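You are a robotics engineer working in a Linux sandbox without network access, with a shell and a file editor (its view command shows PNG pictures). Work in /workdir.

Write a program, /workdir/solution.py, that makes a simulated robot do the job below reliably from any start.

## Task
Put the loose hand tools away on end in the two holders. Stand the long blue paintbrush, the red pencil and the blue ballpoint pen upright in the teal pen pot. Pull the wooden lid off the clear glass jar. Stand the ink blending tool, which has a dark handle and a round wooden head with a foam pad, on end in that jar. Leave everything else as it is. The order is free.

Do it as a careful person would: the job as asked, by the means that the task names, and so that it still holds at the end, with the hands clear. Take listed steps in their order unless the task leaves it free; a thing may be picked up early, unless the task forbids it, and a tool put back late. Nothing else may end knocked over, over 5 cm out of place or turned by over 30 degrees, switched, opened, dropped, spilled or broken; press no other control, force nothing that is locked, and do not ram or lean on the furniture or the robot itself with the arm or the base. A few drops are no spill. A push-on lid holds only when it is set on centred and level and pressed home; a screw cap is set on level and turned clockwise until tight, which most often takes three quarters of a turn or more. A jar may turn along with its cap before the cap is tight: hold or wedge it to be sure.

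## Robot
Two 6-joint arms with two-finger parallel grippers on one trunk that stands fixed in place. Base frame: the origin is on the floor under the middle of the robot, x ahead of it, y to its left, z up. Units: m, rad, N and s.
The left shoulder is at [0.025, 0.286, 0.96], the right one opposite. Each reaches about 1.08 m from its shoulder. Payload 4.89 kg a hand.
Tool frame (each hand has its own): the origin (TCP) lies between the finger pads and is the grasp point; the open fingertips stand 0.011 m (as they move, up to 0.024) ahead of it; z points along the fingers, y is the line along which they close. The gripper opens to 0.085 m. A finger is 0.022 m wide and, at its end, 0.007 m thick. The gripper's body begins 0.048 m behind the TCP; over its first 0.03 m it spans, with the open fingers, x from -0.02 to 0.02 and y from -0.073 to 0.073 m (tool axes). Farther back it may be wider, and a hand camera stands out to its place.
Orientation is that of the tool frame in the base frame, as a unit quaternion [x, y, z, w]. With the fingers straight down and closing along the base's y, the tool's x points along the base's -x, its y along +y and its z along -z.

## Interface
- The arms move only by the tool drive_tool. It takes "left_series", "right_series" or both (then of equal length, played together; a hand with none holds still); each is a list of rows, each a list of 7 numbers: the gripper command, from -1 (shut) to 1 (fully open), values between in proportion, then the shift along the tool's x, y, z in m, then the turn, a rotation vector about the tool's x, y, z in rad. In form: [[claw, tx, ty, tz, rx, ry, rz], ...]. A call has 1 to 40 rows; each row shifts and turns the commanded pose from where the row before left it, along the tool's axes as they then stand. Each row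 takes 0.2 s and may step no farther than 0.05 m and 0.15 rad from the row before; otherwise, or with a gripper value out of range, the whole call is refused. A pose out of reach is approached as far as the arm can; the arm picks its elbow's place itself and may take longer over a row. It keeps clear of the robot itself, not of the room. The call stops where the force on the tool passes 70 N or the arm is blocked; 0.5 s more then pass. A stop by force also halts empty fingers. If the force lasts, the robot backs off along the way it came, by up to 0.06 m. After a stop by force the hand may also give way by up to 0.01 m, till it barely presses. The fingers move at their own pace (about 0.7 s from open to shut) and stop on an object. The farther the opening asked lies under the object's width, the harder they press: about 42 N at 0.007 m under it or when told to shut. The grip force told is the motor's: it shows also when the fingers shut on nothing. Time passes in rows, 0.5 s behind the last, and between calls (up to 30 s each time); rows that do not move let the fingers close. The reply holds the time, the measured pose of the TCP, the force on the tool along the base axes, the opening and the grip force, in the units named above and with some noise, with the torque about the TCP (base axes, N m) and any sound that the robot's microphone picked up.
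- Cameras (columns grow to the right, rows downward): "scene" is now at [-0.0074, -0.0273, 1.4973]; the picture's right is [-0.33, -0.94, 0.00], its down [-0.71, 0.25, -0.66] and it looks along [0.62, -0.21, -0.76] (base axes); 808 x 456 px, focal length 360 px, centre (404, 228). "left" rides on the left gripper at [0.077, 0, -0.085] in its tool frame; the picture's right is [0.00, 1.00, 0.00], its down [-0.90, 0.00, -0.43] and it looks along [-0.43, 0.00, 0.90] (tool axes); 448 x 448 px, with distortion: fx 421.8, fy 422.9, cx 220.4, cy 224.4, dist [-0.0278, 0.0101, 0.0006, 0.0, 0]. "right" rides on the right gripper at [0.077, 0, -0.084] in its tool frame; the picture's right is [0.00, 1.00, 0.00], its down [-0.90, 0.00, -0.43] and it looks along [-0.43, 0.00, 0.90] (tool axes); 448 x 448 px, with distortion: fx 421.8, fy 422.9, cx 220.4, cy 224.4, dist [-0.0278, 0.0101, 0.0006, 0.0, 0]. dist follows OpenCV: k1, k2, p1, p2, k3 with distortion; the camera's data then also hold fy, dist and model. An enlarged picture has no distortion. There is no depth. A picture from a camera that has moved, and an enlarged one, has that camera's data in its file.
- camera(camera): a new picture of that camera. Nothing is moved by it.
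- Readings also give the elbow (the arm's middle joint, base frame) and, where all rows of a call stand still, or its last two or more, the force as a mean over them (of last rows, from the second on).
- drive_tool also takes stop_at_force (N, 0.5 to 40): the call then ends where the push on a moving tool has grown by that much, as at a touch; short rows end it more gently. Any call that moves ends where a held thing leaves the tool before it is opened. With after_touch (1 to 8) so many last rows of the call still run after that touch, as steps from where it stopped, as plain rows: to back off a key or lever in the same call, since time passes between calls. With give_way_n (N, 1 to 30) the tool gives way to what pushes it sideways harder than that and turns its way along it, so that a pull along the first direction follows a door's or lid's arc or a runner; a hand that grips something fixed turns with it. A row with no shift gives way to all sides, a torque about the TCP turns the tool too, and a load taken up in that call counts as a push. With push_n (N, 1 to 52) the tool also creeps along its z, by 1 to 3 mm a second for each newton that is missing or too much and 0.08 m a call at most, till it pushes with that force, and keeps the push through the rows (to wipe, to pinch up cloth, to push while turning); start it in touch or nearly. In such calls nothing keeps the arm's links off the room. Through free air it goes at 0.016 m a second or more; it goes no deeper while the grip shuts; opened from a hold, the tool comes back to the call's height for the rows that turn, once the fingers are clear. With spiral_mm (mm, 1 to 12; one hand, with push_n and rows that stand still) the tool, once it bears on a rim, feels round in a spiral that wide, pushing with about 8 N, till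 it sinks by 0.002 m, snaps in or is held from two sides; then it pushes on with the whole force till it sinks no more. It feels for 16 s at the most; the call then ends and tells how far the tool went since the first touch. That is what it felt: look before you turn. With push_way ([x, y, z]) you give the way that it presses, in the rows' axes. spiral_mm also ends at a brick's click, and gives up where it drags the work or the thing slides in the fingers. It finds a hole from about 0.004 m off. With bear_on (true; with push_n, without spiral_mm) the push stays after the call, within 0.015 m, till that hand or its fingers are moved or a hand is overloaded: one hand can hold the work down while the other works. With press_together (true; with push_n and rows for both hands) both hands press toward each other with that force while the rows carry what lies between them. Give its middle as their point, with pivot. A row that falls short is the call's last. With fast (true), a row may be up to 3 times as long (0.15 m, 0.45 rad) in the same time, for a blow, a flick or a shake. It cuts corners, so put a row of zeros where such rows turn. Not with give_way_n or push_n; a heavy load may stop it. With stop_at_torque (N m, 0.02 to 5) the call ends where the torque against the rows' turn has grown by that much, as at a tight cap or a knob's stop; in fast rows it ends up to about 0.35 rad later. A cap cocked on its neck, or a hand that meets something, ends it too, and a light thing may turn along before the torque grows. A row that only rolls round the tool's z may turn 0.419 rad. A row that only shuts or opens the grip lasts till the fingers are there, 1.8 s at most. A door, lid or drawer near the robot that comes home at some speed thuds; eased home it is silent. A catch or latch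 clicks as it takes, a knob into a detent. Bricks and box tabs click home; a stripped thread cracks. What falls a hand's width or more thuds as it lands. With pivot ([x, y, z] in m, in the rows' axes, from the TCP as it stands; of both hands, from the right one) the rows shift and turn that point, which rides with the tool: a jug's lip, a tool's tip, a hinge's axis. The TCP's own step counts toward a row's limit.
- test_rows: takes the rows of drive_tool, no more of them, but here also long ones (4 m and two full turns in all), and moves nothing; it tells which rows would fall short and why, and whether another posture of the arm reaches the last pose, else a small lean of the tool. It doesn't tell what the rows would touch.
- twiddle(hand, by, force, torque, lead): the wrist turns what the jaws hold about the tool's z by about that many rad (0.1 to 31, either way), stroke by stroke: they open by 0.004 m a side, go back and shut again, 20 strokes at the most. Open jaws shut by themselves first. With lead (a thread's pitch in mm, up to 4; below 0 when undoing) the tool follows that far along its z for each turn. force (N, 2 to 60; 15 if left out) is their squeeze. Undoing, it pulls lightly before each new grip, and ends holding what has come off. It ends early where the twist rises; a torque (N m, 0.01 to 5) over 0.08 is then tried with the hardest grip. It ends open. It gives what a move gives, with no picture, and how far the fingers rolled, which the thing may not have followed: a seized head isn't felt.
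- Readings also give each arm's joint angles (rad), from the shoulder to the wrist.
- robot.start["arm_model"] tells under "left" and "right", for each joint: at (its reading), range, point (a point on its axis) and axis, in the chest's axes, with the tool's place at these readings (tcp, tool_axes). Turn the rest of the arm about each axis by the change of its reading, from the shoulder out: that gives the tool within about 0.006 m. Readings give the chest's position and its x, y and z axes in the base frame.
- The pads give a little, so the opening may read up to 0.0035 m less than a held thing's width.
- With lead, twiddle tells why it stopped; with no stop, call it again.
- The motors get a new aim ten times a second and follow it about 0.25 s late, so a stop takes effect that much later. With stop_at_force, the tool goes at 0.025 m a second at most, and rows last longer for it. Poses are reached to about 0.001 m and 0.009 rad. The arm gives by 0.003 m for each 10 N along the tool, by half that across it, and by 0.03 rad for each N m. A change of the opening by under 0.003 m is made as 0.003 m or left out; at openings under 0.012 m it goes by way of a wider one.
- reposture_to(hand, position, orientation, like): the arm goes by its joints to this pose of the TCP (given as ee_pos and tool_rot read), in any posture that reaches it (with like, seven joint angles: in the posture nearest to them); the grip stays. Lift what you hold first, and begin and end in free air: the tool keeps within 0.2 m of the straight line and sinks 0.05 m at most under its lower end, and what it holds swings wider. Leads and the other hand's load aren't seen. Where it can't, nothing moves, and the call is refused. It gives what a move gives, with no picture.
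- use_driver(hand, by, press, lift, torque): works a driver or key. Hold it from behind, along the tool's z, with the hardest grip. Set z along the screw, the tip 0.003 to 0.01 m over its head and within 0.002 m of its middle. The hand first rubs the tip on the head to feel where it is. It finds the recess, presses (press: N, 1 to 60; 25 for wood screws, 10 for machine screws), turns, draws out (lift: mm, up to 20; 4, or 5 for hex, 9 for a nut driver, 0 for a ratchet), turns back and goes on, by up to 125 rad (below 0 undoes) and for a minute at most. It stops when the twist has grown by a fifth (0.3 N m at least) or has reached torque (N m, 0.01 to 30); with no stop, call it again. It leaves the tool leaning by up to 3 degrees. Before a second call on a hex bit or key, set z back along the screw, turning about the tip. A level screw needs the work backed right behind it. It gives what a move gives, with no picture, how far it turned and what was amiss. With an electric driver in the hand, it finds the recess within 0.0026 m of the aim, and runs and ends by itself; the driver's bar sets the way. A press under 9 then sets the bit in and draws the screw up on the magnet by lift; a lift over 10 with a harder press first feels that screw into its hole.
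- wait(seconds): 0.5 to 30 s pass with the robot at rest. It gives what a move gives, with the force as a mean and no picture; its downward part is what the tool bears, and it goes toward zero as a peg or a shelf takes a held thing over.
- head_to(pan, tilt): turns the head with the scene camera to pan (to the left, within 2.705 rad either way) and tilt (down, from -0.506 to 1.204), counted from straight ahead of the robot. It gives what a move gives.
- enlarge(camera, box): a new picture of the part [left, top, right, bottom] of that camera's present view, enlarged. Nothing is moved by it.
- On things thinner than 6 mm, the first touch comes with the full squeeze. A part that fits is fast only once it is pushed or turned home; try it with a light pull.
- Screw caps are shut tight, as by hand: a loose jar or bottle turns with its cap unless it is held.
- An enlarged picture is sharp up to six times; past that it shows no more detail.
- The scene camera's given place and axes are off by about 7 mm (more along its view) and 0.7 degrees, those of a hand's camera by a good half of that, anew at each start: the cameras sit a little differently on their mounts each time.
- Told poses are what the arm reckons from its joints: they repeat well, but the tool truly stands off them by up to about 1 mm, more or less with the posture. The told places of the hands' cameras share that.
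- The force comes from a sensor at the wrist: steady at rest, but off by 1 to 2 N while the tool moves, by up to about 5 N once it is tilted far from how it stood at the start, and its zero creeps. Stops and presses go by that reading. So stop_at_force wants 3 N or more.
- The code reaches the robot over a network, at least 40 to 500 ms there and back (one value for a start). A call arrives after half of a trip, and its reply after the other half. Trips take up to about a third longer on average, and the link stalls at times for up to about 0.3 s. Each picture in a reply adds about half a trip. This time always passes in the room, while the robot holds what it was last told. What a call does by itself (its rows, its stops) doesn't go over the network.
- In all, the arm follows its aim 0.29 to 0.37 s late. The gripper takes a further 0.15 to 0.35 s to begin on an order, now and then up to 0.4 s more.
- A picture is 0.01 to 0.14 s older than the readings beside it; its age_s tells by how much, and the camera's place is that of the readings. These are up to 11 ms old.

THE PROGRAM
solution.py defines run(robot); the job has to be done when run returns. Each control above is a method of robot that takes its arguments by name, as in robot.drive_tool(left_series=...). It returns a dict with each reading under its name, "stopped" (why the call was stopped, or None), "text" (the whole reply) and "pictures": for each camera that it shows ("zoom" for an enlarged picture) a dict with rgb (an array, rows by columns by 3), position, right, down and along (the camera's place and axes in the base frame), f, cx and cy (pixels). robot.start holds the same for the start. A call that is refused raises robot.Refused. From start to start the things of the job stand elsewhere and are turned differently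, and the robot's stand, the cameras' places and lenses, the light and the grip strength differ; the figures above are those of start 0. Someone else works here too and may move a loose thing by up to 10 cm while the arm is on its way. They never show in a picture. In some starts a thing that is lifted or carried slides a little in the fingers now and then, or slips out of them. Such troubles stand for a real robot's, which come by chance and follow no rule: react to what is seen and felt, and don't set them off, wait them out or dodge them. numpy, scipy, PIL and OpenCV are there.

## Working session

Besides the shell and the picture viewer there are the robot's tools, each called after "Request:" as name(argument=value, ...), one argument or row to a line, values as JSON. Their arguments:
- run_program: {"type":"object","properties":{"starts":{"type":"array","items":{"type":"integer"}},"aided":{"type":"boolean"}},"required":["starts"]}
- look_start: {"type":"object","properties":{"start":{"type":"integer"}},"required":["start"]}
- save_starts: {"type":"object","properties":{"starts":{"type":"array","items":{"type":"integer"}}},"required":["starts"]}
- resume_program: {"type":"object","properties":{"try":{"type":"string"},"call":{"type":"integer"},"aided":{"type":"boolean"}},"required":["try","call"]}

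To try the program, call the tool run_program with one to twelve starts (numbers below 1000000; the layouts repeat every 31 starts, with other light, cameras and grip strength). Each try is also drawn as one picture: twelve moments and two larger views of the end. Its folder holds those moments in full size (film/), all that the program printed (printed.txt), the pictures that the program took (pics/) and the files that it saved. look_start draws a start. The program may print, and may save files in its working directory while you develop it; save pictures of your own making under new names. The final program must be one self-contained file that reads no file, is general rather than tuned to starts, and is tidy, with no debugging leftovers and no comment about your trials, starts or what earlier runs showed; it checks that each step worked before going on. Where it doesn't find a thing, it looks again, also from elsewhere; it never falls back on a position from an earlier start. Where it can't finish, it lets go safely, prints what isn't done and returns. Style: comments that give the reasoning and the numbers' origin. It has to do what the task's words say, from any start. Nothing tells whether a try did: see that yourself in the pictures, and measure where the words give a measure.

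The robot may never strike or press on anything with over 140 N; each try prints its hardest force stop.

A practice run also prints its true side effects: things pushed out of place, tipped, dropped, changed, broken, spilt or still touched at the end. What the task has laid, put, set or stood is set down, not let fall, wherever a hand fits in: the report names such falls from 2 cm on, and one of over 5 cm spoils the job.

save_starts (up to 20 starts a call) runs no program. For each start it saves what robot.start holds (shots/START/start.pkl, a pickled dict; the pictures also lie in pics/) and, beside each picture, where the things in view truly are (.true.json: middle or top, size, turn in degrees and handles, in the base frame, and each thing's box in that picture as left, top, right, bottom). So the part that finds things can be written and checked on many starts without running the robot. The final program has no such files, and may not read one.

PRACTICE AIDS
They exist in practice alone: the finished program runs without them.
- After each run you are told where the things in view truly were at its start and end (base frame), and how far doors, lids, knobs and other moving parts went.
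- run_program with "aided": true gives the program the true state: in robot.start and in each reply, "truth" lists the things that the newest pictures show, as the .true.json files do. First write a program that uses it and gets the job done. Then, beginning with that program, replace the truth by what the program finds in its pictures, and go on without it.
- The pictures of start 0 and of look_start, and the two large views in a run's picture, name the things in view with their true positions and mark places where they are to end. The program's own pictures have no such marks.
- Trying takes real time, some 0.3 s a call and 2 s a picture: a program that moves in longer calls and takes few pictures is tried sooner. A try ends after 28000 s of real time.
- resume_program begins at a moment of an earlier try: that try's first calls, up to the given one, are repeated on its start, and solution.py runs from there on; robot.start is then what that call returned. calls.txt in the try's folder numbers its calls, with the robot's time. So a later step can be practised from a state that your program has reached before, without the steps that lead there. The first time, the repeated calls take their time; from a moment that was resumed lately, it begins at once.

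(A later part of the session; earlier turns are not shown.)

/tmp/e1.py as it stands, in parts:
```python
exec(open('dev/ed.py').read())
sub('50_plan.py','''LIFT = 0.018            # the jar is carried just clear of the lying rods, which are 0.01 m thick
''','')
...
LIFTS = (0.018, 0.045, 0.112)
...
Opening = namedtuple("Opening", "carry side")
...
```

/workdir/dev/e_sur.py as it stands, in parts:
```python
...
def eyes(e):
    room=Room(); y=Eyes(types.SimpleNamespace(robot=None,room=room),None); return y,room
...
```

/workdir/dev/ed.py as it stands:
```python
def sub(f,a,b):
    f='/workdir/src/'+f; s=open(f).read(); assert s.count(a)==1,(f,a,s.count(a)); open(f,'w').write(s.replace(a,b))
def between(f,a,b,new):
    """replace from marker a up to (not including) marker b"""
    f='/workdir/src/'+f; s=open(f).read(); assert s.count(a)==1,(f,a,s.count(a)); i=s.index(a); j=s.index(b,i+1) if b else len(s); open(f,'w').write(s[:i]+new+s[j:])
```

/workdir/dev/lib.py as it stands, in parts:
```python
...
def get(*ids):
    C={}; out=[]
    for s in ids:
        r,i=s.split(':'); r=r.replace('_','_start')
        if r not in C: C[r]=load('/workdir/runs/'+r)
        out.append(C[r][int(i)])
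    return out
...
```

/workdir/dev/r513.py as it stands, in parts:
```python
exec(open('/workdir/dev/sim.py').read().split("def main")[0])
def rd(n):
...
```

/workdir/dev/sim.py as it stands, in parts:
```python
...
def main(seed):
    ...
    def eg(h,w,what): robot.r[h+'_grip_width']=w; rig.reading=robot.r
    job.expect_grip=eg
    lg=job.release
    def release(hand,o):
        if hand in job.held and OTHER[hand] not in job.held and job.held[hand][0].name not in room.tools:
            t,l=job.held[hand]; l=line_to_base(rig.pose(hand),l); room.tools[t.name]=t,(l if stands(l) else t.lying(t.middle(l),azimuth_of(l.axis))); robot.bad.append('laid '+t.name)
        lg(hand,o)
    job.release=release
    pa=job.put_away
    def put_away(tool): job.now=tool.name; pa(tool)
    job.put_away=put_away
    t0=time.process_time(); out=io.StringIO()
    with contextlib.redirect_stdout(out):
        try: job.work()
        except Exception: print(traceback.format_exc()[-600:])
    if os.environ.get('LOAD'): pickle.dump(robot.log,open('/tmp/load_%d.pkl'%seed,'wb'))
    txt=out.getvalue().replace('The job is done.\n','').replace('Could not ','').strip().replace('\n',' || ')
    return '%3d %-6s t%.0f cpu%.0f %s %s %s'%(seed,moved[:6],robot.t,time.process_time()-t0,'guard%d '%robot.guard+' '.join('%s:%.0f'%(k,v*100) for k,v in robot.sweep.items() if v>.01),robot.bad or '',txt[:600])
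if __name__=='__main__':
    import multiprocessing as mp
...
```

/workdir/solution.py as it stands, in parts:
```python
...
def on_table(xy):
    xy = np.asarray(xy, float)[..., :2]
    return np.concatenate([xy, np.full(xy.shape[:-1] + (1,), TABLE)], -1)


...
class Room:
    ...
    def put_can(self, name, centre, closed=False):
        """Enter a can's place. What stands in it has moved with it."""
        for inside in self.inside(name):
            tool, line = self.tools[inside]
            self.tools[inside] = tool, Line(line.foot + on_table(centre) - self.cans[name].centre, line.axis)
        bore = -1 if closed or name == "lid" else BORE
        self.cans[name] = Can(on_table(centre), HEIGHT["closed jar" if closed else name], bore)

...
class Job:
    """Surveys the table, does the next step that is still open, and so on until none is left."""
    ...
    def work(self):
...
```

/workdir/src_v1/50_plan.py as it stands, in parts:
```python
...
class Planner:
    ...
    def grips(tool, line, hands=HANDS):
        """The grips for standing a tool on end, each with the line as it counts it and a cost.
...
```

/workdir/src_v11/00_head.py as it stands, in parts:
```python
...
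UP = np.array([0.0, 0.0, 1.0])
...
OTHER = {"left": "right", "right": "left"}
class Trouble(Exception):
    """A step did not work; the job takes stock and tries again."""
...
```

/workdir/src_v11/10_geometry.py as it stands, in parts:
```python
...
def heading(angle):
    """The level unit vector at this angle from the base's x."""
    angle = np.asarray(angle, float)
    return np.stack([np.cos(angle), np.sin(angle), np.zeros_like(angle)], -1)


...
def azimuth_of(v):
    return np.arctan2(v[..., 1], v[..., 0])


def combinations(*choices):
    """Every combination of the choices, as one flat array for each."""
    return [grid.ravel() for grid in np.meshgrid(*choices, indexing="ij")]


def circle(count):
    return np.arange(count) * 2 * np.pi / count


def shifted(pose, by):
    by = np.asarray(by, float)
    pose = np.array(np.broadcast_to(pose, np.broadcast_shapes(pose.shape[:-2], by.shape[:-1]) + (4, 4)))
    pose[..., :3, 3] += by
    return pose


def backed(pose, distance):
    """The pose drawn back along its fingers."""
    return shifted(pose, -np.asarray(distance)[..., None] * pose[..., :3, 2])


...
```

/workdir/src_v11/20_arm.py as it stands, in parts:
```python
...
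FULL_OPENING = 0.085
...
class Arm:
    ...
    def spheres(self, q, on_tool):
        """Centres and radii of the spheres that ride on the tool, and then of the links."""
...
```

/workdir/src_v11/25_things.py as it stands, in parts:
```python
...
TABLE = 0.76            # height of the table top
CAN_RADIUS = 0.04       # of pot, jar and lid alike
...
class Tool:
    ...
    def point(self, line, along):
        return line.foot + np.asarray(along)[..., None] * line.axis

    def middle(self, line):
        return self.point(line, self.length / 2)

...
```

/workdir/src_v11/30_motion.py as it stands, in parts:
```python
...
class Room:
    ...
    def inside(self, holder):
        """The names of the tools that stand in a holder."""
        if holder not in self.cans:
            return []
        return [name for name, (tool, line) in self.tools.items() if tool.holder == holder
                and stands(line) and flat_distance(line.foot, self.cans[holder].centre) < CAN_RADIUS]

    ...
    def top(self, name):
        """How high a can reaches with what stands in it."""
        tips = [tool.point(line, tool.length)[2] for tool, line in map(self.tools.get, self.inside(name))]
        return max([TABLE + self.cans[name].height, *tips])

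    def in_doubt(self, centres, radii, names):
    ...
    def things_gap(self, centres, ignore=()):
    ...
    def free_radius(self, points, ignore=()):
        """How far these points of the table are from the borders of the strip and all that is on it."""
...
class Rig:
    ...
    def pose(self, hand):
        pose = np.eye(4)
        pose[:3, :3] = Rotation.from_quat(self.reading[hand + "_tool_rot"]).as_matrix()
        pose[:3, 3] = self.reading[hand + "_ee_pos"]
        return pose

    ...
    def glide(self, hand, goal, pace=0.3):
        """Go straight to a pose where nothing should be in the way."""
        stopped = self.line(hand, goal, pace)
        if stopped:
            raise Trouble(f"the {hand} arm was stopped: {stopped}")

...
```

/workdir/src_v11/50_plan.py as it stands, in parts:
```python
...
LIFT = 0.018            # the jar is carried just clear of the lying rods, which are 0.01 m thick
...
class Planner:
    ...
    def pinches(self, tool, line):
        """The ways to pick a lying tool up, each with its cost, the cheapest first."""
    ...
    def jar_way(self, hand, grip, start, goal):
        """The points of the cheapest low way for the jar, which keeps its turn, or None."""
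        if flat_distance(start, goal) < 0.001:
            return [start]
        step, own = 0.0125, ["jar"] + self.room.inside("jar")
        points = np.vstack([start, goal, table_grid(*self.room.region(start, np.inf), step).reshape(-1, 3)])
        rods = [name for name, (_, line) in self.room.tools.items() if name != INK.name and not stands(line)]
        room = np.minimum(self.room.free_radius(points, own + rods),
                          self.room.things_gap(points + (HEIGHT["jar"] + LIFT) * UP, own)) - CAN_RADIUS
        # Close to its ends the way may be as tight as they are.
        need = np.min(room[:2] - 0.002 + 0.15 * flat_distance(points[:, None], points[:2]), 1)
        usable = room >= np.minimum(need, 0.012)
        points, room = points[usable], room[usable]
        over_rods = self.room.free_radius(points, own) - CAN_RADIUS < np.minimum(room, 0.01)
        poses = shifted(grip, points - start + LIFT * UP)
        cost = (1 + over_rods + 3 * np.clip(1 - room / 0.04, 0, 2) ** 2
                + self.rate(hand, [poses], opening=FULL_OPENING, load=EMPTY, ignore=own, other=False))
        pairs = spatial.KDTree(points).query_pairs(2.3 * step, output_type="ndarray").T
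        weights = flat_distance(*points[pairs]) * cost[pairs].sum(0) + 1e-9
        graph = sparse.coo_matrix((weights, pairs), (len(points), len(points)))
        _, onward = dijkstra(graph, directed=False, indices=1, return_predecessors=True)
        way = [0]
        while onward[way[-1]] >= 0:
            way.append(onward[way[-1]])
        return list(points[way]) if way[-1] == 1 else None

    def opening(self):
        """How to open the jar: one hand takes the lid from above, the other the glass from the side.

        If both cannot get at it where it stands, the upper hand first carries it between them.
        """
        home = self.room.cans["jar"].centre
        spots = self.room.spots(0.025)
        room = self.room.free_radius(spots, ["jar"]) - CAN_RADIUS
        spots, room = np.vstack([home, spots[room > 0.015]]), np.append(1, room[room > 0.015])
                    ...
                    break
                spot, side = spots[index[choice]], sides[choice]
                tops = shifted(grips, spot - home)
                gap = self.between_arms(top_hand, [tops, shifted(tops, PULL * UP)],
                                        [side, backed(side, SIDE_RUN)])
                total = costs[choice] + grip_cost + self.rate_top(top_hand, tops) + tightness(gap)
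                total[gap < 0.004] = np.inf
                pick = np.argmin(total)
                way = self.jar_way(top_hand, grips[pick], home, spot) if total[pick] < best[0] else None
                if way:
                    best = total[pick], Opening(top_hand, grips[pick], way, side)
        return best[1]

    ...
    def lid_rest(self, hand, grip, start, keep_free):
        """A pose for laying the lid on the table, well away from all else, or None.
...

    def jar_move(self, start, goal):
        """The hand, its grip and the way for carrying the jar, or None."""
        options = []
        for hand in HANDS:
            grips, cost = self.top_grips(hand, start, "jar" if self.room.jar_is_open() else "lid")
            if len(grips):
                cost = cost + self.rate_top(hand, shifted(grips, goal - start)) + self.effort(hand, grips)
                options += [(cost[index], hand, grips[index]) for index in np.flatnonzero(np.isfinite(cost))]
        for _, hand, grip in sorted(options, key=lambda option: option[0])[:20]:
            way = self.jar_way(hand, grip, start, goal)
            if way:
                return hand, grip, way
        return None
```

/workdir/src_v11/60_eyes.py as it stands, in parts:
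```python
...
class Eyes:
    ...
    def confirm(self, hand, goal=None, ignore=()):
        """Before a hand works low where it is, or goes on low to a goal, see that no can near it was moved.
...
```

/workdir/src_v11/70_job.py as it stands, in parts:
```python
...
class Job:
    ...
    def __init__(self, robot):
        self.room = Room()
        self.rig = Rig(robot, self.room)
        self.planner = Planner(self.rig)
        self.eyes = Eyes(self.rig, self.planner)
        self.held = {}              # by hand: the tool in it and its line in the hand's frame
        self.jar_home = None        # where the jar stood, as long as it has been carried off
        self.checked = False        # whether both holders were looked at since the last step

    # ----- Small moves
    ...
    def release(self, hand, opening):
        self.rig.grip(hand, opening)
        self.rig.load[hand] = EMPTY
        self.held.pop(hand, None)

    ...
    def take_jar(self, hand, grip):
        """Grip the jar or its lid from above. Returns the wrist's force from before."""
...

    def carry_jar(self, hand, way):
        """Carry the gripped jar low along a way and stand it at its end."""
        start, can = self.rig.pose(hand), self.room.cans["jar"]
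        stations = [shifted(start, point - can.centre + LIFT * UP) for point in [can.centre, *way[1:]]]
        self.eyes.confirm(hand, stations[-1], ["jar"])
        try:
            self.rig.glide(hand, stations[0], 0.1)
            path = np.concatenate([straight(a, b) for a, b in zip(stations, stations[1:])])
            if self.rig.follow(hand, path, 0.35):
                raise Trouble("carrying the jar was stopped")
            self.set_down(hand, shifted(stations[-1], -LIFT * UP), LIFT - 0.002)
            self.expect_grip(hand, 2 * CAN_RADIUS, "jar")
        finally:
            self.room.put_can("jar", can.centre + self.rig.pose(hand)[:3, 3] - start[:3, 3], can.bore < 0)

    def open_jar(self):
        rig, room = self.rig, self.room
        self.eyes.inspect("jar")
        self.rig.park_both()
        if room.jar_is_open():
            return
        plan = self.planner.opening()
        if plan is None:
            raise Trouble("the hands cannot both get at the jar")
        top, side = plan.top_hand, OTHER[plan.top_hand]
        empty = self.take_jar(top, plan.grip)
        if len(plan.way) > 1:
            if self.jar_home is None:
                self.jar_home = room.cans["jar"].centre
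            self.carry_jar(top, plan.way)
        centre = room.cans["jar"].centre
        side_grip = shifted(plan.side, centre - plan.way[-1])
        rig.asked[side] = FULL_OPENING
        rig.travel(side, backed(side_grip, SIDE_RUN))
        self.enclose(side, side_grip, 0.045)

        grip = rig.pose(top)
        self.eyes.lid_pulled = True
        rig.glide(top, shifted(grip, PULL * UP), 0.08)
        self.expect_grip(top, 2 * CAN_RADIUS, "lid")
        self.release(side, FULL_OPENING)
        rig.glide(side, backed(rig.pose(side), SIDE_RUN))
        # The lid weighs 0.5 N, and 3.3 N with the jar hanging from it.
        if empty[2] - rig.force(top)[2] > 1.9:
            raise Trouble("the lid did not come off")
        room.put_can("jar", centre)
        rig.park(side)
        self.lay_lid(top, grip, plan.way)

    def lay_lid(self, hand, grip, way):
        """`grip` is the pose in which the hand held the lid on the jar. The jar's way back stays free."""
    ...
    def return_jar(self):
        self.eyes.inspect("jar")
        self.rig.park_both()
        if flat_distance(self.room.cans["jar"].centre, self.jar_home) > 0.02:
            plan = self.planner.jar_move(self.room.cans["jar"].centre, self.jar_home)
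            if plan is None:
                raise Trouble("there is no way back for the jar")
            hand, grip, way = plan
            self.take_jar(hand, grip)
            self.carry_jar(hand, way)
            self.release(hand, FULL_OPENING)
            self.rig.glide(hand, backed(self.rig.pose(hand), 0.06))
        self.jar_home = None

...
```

```bash
cd /workdir && cat >> /tmp/e1.py <<'E'
sub('50_plan.py','''        over_rods = self.room.free_radius(points, own) - CAN_RADIUS < np.minimum(room, 0.01)
        poses = shifted(grip, points - start + LIFT * UP)
        cost = (1 + over_rods + 3''','''        over_things = self.room.free_radius(points, own) - CAN_RADIUS < np.minimum(room, 0.01)
        poses = shifted(grip, points - start + lift * UP)
        cost = (1 + over_things + 3''')
sub('50_plan.py','    def opening(self):','    def opening(self, lift):')
sub('50_plan.py','''                way = self.jar_way(top_hand, grips[pick], home, spot) if total[pick] < best[0] else None
                if way:
                    best = total[pick], Opening(top_hand, grips[pick], way, side)
''','''                if total[pick] < best[0] and (way := self.jar_way(top_hand, grips[pick], home, spot, lift)):
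                    best = total[pick], Opening(Carry(top_hand, grips[pick], way, lift), side)
''')
sub('50_plan.py','''    def jar_move(self, start, goal):
        """The hand, its grip and the way for carrying the jar, or None."""
        options = []
''','''    def jar_place(self, home):
        """The jar's old place or, if something has got there, a free one well within 0.05 m; or None."""
        aside, azimuth = combinations((0, 0.012, 0.024, 0.036), circle(12))
        spots = home + aside[:, None] * heading(azimuth)
        gap = self.room.things_gap(spots + 0.005 * UP, ["jar"] + self.room.inside("jar")) - CAN_RADIUS
        free = (gap > 0.004) & (spots[:, 0] >= min(home[0], self.room.edge + CAN_RADIUS))
        return spots[free][np.argmin(aside[free])] if free.any() else None

    def jar_move(self, goal, lift):
        """How to carry the jar to a place at this lift, or None."""
        start, options = self.room.cans["jar"].centre, []
''')
sub('50_plan.py','''            way = self.jar_way(hand, grip, start, goal)
            if way:
                return hand, grip, way
''','''            if way := self.jar_way(hand, grip, start, goal, lift):
                return Carry(hand, grip, way, lift)
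''')
sub('30_motion.py','''        """How high a can reaches with what stands in it."""
        tips = [tool.point(line, tool.length)[2] for tool, line in map(self.tools.get, self.inside(name))]
        return max([TABLE + self.cans[name].height, *tips])
''','''        """How high a tool reaches, or a can with what stands in it."""
        if name in self.tools:
            tool, line = self.tools[name]
            return max(z + radius for _, _, z, radius in tool.spheres(line))
        return max([TABLE + self.cans[name].height, *map(self.top, self.inside(name))])
''')
between('70_job.py','''    def carry_jar(self, hand, way):''','''        try:
            self.rig.glide(hand, stations[0], 0.1)''','''    def carry_jar(self, carry):
        """Carry the gripped jar along its way and stand it at the end."""
        hand, _, way, lift = carry
        start, can = self.rig.pose(hand), self.room.cans["jar"]
        stations = [shifted(start, point - can.centre + lift * UP) for point in [can.centre, *way[1:]]]
        goal = shifted(stations[-1], -lift * UP)
        self.eyes.confirm(hand, goal, ["jar"])
''')
sub('70_job.py','''shifted(stations[-1], -LIFT * UP), LIFT - 0.002)''','''goal, LIFTS[0] - 0.002)''')
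between('70_job.py','''        plan = self.planner.opening()''','''        rig.asked[side] = FULL_OPENING''','''        plan = with_least_lift(self.planner.opening)
        if plan is None:
            raise Trouble("the hands cannot both get at the jar")
        top, side, way = plan.carry.hand, OTHER[plan.carry.hand], plan.carry.way
        empty = self.take_jar(top, plan.carry.grip)
        if len(way) > 1:
            if self.jar_home is None:
                self.jar_home = room.cans["jar"].centre
            self.carry_jar(plan.carry)
        centre = room.cans["jar"].centre
        side_grip = shifted(plan.side, centre - way[-1])
''')
sub('70_job.py','self.lay_lid(top, grip, plan.way)','self.lay_lid(top, grip, way)')
between('70_job.py','''            plan = self.planner.jar_move(''','''        self.jar_home = None

    # ----- The tools''','''            goal = self.planner.jar_place(self.jar_home)
            if goal is None:
                raise Trouble("something is in the jar's place")
            carry = with_least_lift(functools.partial(self.planner.jar_move, goal))
            if carry is None:
                raise Trouble("there is no way back for the jar")
            self.take_jar(carry.hand, carry.grip)
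            self.carry_jar(carry)
            self.release(carry.hand, FULL_OPENING)
            self.rig.glide(carry.hand, backed(self.rig.pose(carry.hand), 0.06))
''')
E
python /tmp/e1.py && diff -r src_v11 src | head -220; cd dev; export OMP_NUM_THREADS=1 OPENBLAS_NUM_THREADS=1; sed -i 's/^t=time.time(); print(P.jar_move.*/t=time.time(); c=with_least_lift(functools.partial(P.jar_move,P.jar_place(goal))); print(c.hand,c.lift,np.array(c.way)[:,:2].T,time.time()-t)/' r513.py; python r513.py
```

```text
diff -r src_v11/30_motion.py src/30_motion.py
43,45c43,47
<         """How high a can reaches with what stands in it."""
<         tips = [tool.point(line, tool.length)[2] for tool, line in map(self.tools.get, self.inside(name))]
<         return max([TABLE + self.cans[name].height, *tips])
---
>         """How high a tool reaches, or a can with what stands in it."""
>         if name in self.tools:
>             tool, line = self.tools[name]
>             return max(z + radius for _, _, z, radius in tool.spheres(line))
>         return max([TABLE + self.cans[name].height, *map(self.top, self.inside(name))])
diff -r src_v11/50_plan.py src/50_plan.py
10d9
< LIFT = 0.018            # the jar is carried just clear of the lying rods, which are 0.01 m thick
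15a15,18
> # The jar is carried just clear of the lying rods, which are 0.01 m thick. Only if there is no such
> # way, it goes over the lid and the lying ink tool (0.032 m), or else over the pot.
> LIFTS = (0.018, 0.045, 0.112)
> 
25c28,29
< Opening = namedtuple("Opening", "top_hand grip way side")
---
> Carry = namedtuple("Carry", "hand grip way lift")
> Opening = namedtuple("Opening", "carry side")
32a37,41
> def with_least_lift(plan):
>     """What a planning function gives for the least lift of the jar at which it finds a way, or None."""
>     return next(filter(None, map(plan, LIFTS)), None)
> 
> 
309,310c318,319
<     def jar_way(self, hand, grip, start, goal):
<         """The points of the cheapest low way for the jar, which keeps its turn, or None."""
---
>     def jar_way(self, hand, grip, start, goal, lift):
>         """The points of the cheapest way for the jar, which keeps its turn, at this lift; or None."""
315,317c324,327
<         rods = [name for name, (_, line) in self.room.tools.items() if name != INK.name and not stands(line)]
<         room = np.minimum(self.room.free_radius(points, own + rods),
<                           self.room.things_gap(points + (HEIGHT["jar"] + LIFT) * UP, own)) - CAN_RADIUS
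---
>         under = [name for name in [*self.room.cans, *self.room.tools]
>                  if self.room.top(name) < TABLE + lift - 0.005]
>         room = np.minimum(self.room.free_radius(points, own + under),
>                           self.room.things_gap(points + (HEIGHT["jar"] + lift) * UP, own)) - CAN_RADIUS
322,324c332,334
<         over_rods = self.room.free_radius(points, own) - CAN_RADIUS < np.minimum(room, 0.01)
<         poses = shifted(grip, points - start + LIFT * UP)
<         cost = (1 + over_rods + 3 * np.clip(1 - room / 0.04, 0, 2) ** 2
---
>         over_things = self.room.free_radius(points, own) - CAN_RADIUS < np.minimum(room, 0.01)
>         poses = shifted(grip, points - start + lift * UP)
>         cost = (1 + over_things + 3 * np.clip(1 - room / 0.04, 0, 2) ** 2
335c345
<     def opening(self):
---
>     def opening(self, lift):
366,368c376,377
<                 way = self.jar_way(top_hand, grips[pick], home, spot) if total[pick] < best[0] else None
<                 if way:
<                     best = total[pick], Opening(top_hand, grips[pick], way, side)
---
>                 if total[pick] < best[0] and (way := self.jar_way(top_hand, grips[pick], home, spot, lift)):
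>                     best = total[pick], Opening(Carry(top_hand, grips[pick], way, lift), side)
400,402c409,419
<     def jar_move(self, start, goal):
<         """The hand, its grip and the way for carrying the jar, or None."""
<         options = []
---
>     def jar_place(self, home):
>         """The jar's old place or, if something has got there, a free one well within 0.05 m; or None."""
>         aside, azimuth = combinations((0, 0.012, 0.024, 0.036), circle(12))
>         spots = home + aside[:, None] * heading(azimuth)
>         gap = self.room.things_gap(spots + 0.005 * UP, ["jar"] + self.room.inside("jar")) - CAN_RADIUS
>         free = (gap > 0.004) & (spots[:, 0] >= min(home[0], self.room.edge + CAN_RADIUS))
>         return spots[free][np.argmin(aside[free])] if free.any() else None
> 
>     def jar_move(self, goal, lift):
>         """How to carry the jar to a place at this lift, or None."""
>         start, options = self.room.cans["jar"].centre, []
409,411c426,427
<             way = self.jar_way(hand, grip, start, goal)
<             if way:
<                 return hand, grip, way
---
>             if way := self.jar_way(hand, grip, start, goal, lift):
>                 return Carry(hand, grip, way, lift)
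diff -r src_v11/70_job.py src/70_job.py
74,75c74,76
<     def carry_jar(self, hand, way):
<         """Carry the gripped jar low along a way and stand it at its end."""
---
>     def carry_jar(self, carry):
>         """Carry the gripped jar along its way and stand it at the end."""
>         hand, _, way, lift = carry
77,78c78,80
<         stations = [shifted(start, point - can.centre + LIFT * UP) for point in [can.centre, *way[1:]]]
<         self.eyes.confirm(hand, stations[-1], ["jar"])
---
>         stations = [shifted(start, point - can.centre + lift * UP) for point in [can.centre, *way[1:]]]
>         goal = shifted(stations[-1], -lift * UP)
>         self.eyes.confirm(hand, goal, ["jar"])
84c86
<             self.set_down(hand, shifted(stations[-1], -LIFT * UP), LIFT - 0.002)
---
>             self.set_down(hand, goal, LIFTS[0] - 0.002)
95c97
<         plan = self.planner.opening()
---
>         plan = with_least_lift(self.planner.opening)
98,100c100,102
<         top, side = plan.top_hand, OTHER[plan.top_hand]
<         empty = self.take_jar(top, plan.grip)
<         if len(plan.way) > 1:
---
>         top, side, way = plan.carry.hand, OTHER[plan.carry.hand], plan.carry.way
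>         empty = self.take_jar(top, plan.carry.grip)
>         if len(way) > 1:
103c105
<             self.carry_jar(top, plan.way)
---
>             self.carry_jar(plan.carry)
105c107
<         side_grip = shifted(plan.side, centre - plan.way[-1])
---
>         side_grip = shifted(plan.side, centre - way[-1])
121c123
<         self.lay_lid(top, grip, plan.way)
---
>         self.lay_lid(top, grip, way)
150,151c152,156
<             plan = self.planner.jar_move(self.room.cans["jar"].centre, self.jar_home)
<             if plan is None:
---
>             goal = self.planner.jar_place(self.jar_home)
>             if goal is None:
>                 raise Trouble("something is in the jar's place")
>             carry = with_least_lift(functools.partial(self.planner.jar_move, goal))
>             if carry is None:
153,157c158,161
<             hand, grip, way = plan
<             self.take_jar(hand, grip)
<             self.carry_jar(hand, way)
<             self.release(hand, FULL_OPENING)
<             self.rig.glide(hand, backed(self.rig.pose(hand), 0.06))
---
>             self.take_jar(carry.hand, carry.grip)
>             self.carry_jar(carry)
>             self.release(carry.hand, FULL_OPENING)
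>             self.rig.glide(carry.hand, backed(self.rig.pose(carry.hand), 0.06))
{'position': [-0.0002, -0.0086, 1.502], 'right': [-0.0999, -0.995, 0.0001], 'down': [-0.7143, 0.0717, -0.6961], 'along': [0.6927, -0.0696, -0.7179], 'f': 1110.4, 'cx': -68.0, 'cy': 272.0, 'age_s': 0.04}
0.6340000000000001 0.9130000000000004
pot [ 0.833 -0.115  0.76 ]
jar [0.713 0.144 0.76 ]
lid [ 0.776 -0.184  0.76 ]
pencil [0.686 0.018 0.764]
pen [ 0.675 -0.151  0.765]
paintbrush [0.862 0.262 0.764]
ink blending tool [0.802 0.324 0.773]
left 82 0
right 54 51
right 0.045 [[ 0.713  0.711  0.724  0.736  0.749  0.749  0.761  0.749  0.736  0.724  0.711  0.711  0.711  0.711  0.711  0.711  0.711  0.711  0.724  0.736  0.749  0.761  0.774
   0.786  0.799  0.811  0.824  0.836  0.842]
 [ 0.144  0.127  0.102  0.077  0.052  0.04   0.015 -0.01  -0.035 -0.06  -0.085 -0.098 -0.123 -0.148 -0.173 -0.198 -0.223 -0.248 -0.26  -0.285 -0.31  -0.335 -0.36
  -0.385 -0.41  -0.423 -0.435 -0.448 -0.453]] 1.0643830299377441
```

```bash
cd /workdir && cat dev/build.sh && dev/build.sh && cat >> solution.py <<'E'


def run(robot):
    job = Job(robot)
    job.eyes.lid_pulled = True
    job.jar_home = on_table([0.842, -0.453])
    sc = job.eyes.spot_can
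    def spot_can(pictures, name, near, reach):
        if name == "jar" and "jar" not in job.room.cans:
            job.room.put_can("jar", on_table([0.706, 0.131]))
        return sc(pictures, name, near, reach)
    job.eyes.spot_can = spot_can
    cj = job.carry_jar
    def carry_jar(carry):
        print("carry", carry.hand, carry.lift, np.round(carry.way[-1], 3))
        cj(carry)
    job.carry_jar = carry_jar
    job.work()
E
```

```text
#!/bin/bash
# build.sh [dev]: solution.py from src (with the logging wrapper if "dev")
cd /workdir; cat src/*.py > solution.py; [ "$1" = dev ] && cat dev/wrap.py >> solution.py; python -c "exec(open('solution.py').read())" && wc -l solution.py
2298 solution.py
```

Request:
resume_program(
  try="044_start513",
  call=99,
)

```text
start 513: the program ran to its end; ended at 1061 s after 385 calls; force stops 0; side effects: none; picture: runs/045_start513/film.png
truly, at the start (base frame, m): art brush middle [0.856, 0.248, 0.765], turned 4.0 degrees; teal pen pot middle [0.824, -0.135, 0.809], turned -66.0 degrees; pencil middle [0.681, 0.006, 0.764], turned -135.0 degrees; pen middle [0.67, -0.165, 0.765], turned 63.0 degrees; glass storage jar middle [0.842, -0.453, 0.807], turned 44.0 degrees; ink blending tool middle [0.794, 0.31, 0.775], turned -90.0 degrees; lid middle [0.842, -0.453, 0.857], turned 44.0 degrees
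truly, at the end (base frame, m): art brush middle [0.826, -0.168, 0.875], turned -75.0 degrees; teal pen pot middle [0.829, -0.133, 0.809], turned -68.0 degrees; pencil middle [0.798, -0.133, 0.849], turned -178.0 degrees; pen middle [0.828, -0.106, 0.834], turned -91.0 degrees; glass storage jar middle [0.842, -0.453, 0.807], turned 45.0 degrees; ink blending tool middle [0.84, -0.453, 0.805], turned 39.0 degrees
truly, parts that move: press crank turns from 0 (shut) to 360 (open) degrees: 0 at the start, 0 to 0 on the way, 0 at the end; bottom page margin turns from -150 (shut) to 150 (open) degrees: 0 at the start, 0 to 0 on the way, 0 at the end; lower page margin turns from -150 (shut) to 150 (open) degrees: -0 at the start, -0 to -0 on the way, -0 at the end; embossing folder lid turns from 0 (shut) to 78 (open) degrees: -0 at the start, -0 to -0 on the way, -0 at the end; press bed slides from 0 (shut) to 165 (open) mm: 0 at the start, 0 to 0 on the way, 0 at the end; punch catch drawer slides from 0 (shut) to 100 (open) mm: 0 at the start, 0 to 0 on the way, 0 at the end
carry right 0.045 [ 0.842 -0.453  0.76 ]
The job is done.
```

```bash
cd /workdir && dev/build.sh && cd dev && export OMP_NUM_THREADS=1 OPENBLAS_NUM_THREADS=1 && python - <<'E'
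s=open('sim.py').read()
if 'DROP' not in s:
    s=s.replace("""    pa=job.put_away
""","""    if os.environ.get('DROP'):
        def lay_lid(hand,grip,way):
            c=room.cans['jar'].centre; home=[] if job.jar_home is None else [job.jar_home]
            rest=job.planner.lid_rest(hand,grip,c,home+way+[c])
            for _ in range(500):
                p=on_table(c+rnd.random()*(rest[:3,3]-c)+rnd.normal(0,.04,3))
                if room.things_gap(p+.005*UP)>.04 and p[0]>room.edge+.02: break
            room.put_can('lid',p); job.release(hand,FULL_OPENING); raise Trouble('lid fell')
        job.lay_lid=lay_lid
        cj=job.carry_jar
        def carry_jar(c):
            if c.lift>.02: robot.bad.append('lift %.3f'%c.lift)
            cj(c)
        job.carry_jar=carry_jar
    pa=job.put_away
""")
    open('sim.py','w').write(s)
E
nproc; DROP=1 timeout 570 python sim.py r 31 57 | cut -c1-260
```

```text
2298 solution.py
1
 31 jar    t604 cpu56 guard8 pick:2 grasp:25 take:3 insert:4  pull the lid off the jar: lid fell
 32 jar    t520 cpu41 guard7 grasp:10 insert:13  pull the lid off the jar: lid fell
 33 pen    t514 cpu41 guard5 grasp:7 take:2 insert:3  pull the lid off the jar: lid fell
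 34 paintb t595 cpu47 guard7 open_jar:2 pick:1 grasp:38 insert:4  pull the lid off the jar: lid fell
 35 pencil t566 cpu47 guard8 open_jar:2 grasp:28 insert:3  pull the lid off the jar: lid fell
 36 pencil t543 cpu44 guard7 grasp:23 insert:2 ['laid ink blending tool'] pull the lid off the jar: lid fell
 37 ink bl t527 cpu45 guard8 inspect:1 pick:3 grasp:26 insert:3  pull the lid off the jar: lid fell
 38 jar    t566 cpu45 guard9 inspect:1 open_jar:2 pick:2 grasp:17 insert:4 ['laid paintbrush'] pull the lid off the jar: lid fell
 39 pencil t529 cpu50 guard11 inspect:1 pick:2 grasp:15 take:4 insert:5  pull the lid off the jar: lid fell
 40 pen    t574 cpu46 guard7 open_jar:2 grasp:15 take:3 insert:8  pull the lid off the jar: lid fell
 41 pot    t624 cpu41 guard11 inspect:2 pick:3 grasp:34 take:2 insert:5 check_holder:1  pull the lid off the jar: lid fell
 42 ink bl t591 cpu62 guard8 inspect:1 open_jar:2 pick:2 grasp:30 take:37 insert:10  pull the lid off the jar: lid fell
 43 pen    t523 cpu40 guard7 grasp:11 take:1 insert:9  pull the lid off the jar: lid fell
 44 ink bl t585 cpu44 guard8 pick:9 grasp:31 take:3 insert:12 check_holder:4  pull the lid off the jar: lid fell || stand the ink blending tool in the jar: no hand can take the ink blending tool || stand the ink blending tool in the jar: no hand can take the i
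 45 ink bl t503 cpu29 guard4 grasp:1 take:4 insert:2  pull the lid off the jar: lid fell
 46 ink bl t659 cpu65 guard9 inspect:3 open_jar:2 pick:4 grasp:14 take:2 insert:11  pull the lid off the jar: lid fell
 47 ink bl t578 cpu56 guard9 open_jar:1 pick:3 grasp:19 take:1 insert:2  pull the lid off the jar: lid fell
 48 pen    t592 cpu49 guard9 inspect:2 open_jar:1 pick:3 grasp:23 take:29 insert:3  pull the lid off the jar: lid fell
 49 jar    t671 cpu56 guard7 pick:2 grasp:3 take:3 insert:3 ['lift 0.045'] pull the lid off the jar: lid fell
 50 jar    t533 cpu41 guard9 grasp:22 take:2 insert:15  pull the lid off the jar: lid fell
 51 jar    t580 cpu57 guard6 open_jar:2 pick:2 grasp:17 insert:13 ['lift 0.045'] pull the lid off the jar: lid fell
 52 ink bl t529 cpu39 guard9 inspect:1 pick:1 grasp:18 take:2 insert:4  pull the lid off the jar: lid fell
```

```bash
cd /workdir/dev && export OMP_NUM_THREADS=1 OPENBLAS_NUM_THREADS=1 && cat > s44.py <<'E'
exec(open('/workdir/dev/sim.py').read().split("if __name__")[0].replace("txt[:600]","txt[:2600]"))
g0=Job.grasp
def grasp(s,tool):
    try: return g0(s,tool)
    except Trouble as e:
        r=s.room; sys.stderr.write(str((r.edge,r.back,{n:c.centre[:2] for n,c in r.cans.items()},{n:(t.middle(l)[:2],round(float(np.degrees(azimuth_of(l.axis))))) for n,(t,l) in r.tools.items()},len(s.planner.pinches(tool,r.tools[tool.name][1]))))+'\n'); raise
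Job.grasp=grasp
print(main(int(sys.argv[1])))
E
DROP=1 python s44.py 44
```

```text
 44 ink bl t590 cpu52 guard8 pick:9 grasp:31 take:2 insert:12 check_holder:4  pull the lid off the jar: lid fell || stand the ink blending tool in the jar: no hand can take the ink blending tool || stand the ink blending tool in the jar: no hand can take the ink blending tool || stand the ink blending tool in the jar: no hand can take the ink blending tool(0.6347838509315771, 0.9147838509315771, {'pot': array([0.835, 0.028]), 'jar': array([ 0.671, -0.309]), 'lid': array([ 0.725, -0.163])}, {'paintbrush': (array([0.752, 0.244]), 3), 'pencil': (array([0.815, 0.142]), -1), 'pen': (array([ 0.82 , -0.255]), 124), 'ink blending tool': (array([0.825, 0.283]), 5)}, 0)
(0.6347838509315771, 0.9147838509315771, {'pot': array([0.835, 0.028]), 'jar': array([ 0.671, -0.309]), 'lid': array([ 0.725, -0.163])}, {'paintbrush': (array([0.752, 0.244]), 3), 'pencil': (array([0.815, 0.142]), -1), 'pen': (array([ 0.82 , -0.255]), 124), 'ink blending tool': (array([0.825, 0.283]), 5)}, 0)
(0.6347838509315771, 0.9147838509315771, {'pot': array([0.835, 0.028]), 'jar': array([ 0.671, -0.309]), 'lid': array([ 0.725, -0.163])}, {'paintbrush': (array([0.752, 0.244]), 3), 'pencil': (array([0.815, 0.142]), -1), 'pen': (array([ 0.82 , -0.255]), 124), 'ink blending tool': (array([0.825, 0.283]), 5)}, 0)
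```

```bash
cd /workdir && dev/build.sh && awk 'length>110{print FILENAME": "FNR}' solution.py; python - <<'E'
import ast,re,collections
s=open('/workdir/solution.py').read(); t=ast.parse(s)
words=collections.Counter(re.findall(r'[A-Za-z_]\w*',s))
names=[n.name for n in ast.walk(t) if isinstance(n,(ast.FunctionDef,ast.ClassDef))]+[x.id for n in t.body if isinstance(n,ast.Assign) for g in n.targets for x in ast.walk(g) if isinstance(x,ast.Name)]
print('unused:',[n for n in names if words[n]<2])
E
grep -n -i -E "\btrial|\bstart [0-9]|debug|earlier run|open\(|pickle|truth" solution.py; md5sum solution.py; cp -r src src_v12; cp solution.py solution_v12.py.bak; head -40 solution.py
```

```text
2298 solution.py
unused: []
411:    def jar_is_open(self):
1563:            grips, cost = self.top_grips(hand, start, "jar" if self.room.jar_is_open() else "lid")
1846:            moved, closed = None, name == "jar" and not self.room.jar_is_open()
1978:        self.enclose(hand, shifted(grip, shift), 0.032 if self.room.jar_is_open() else 0.023)
2002:        if room.jar_is_open():
2252:        if not room.jar_is_open():
2258:                ready = room.jar_is_open() if tool.holder == "jar" else "pot" in room.cans
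ae12875ed70e4ef05d3780e9d2e2492f  solution.py
"""Put the brush, pencil and pen in the pen pot, open the jar and stand the ink tool in it."""
import contextlib
import functools
import itertools
from collections import Counter, defaultdict, namedtuple

import cv2
import numpy as np
from scipy import ndimage, sparse, spatial
from scipy.sparse.csgraph import dijkstra
from scipy.spatial.transform import Rotation, Slerp

UP = np.array([0.0, 0.0, 1.0])
HANDS = ("left", "right")
OTHER = {"left": "right", "right": "left"}


class Trouble(Exception):
    """A step did not work; the job takes stock and tries again."""


class NoWay(Trouble):
    """A move was not begun, for want of a clear way."""


# ---------------------------------------------------------------------------------------------
# Poses are 4 x 4 matrices in the base frame. Most helpers also take stacks of them.
# ---------------------------------------------------------------------------------------------

def unit(v):
    v = np.asarray(v, float)
    return v / np.maximum(np.linalg.norm(v, axis=-1, keepdims=True), 1e-12)


def dot(a, b):
    return np.sum(a * b, axis=-1)


def heading(angle):
    """The level unit vector at this angle from the base's x."""
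```

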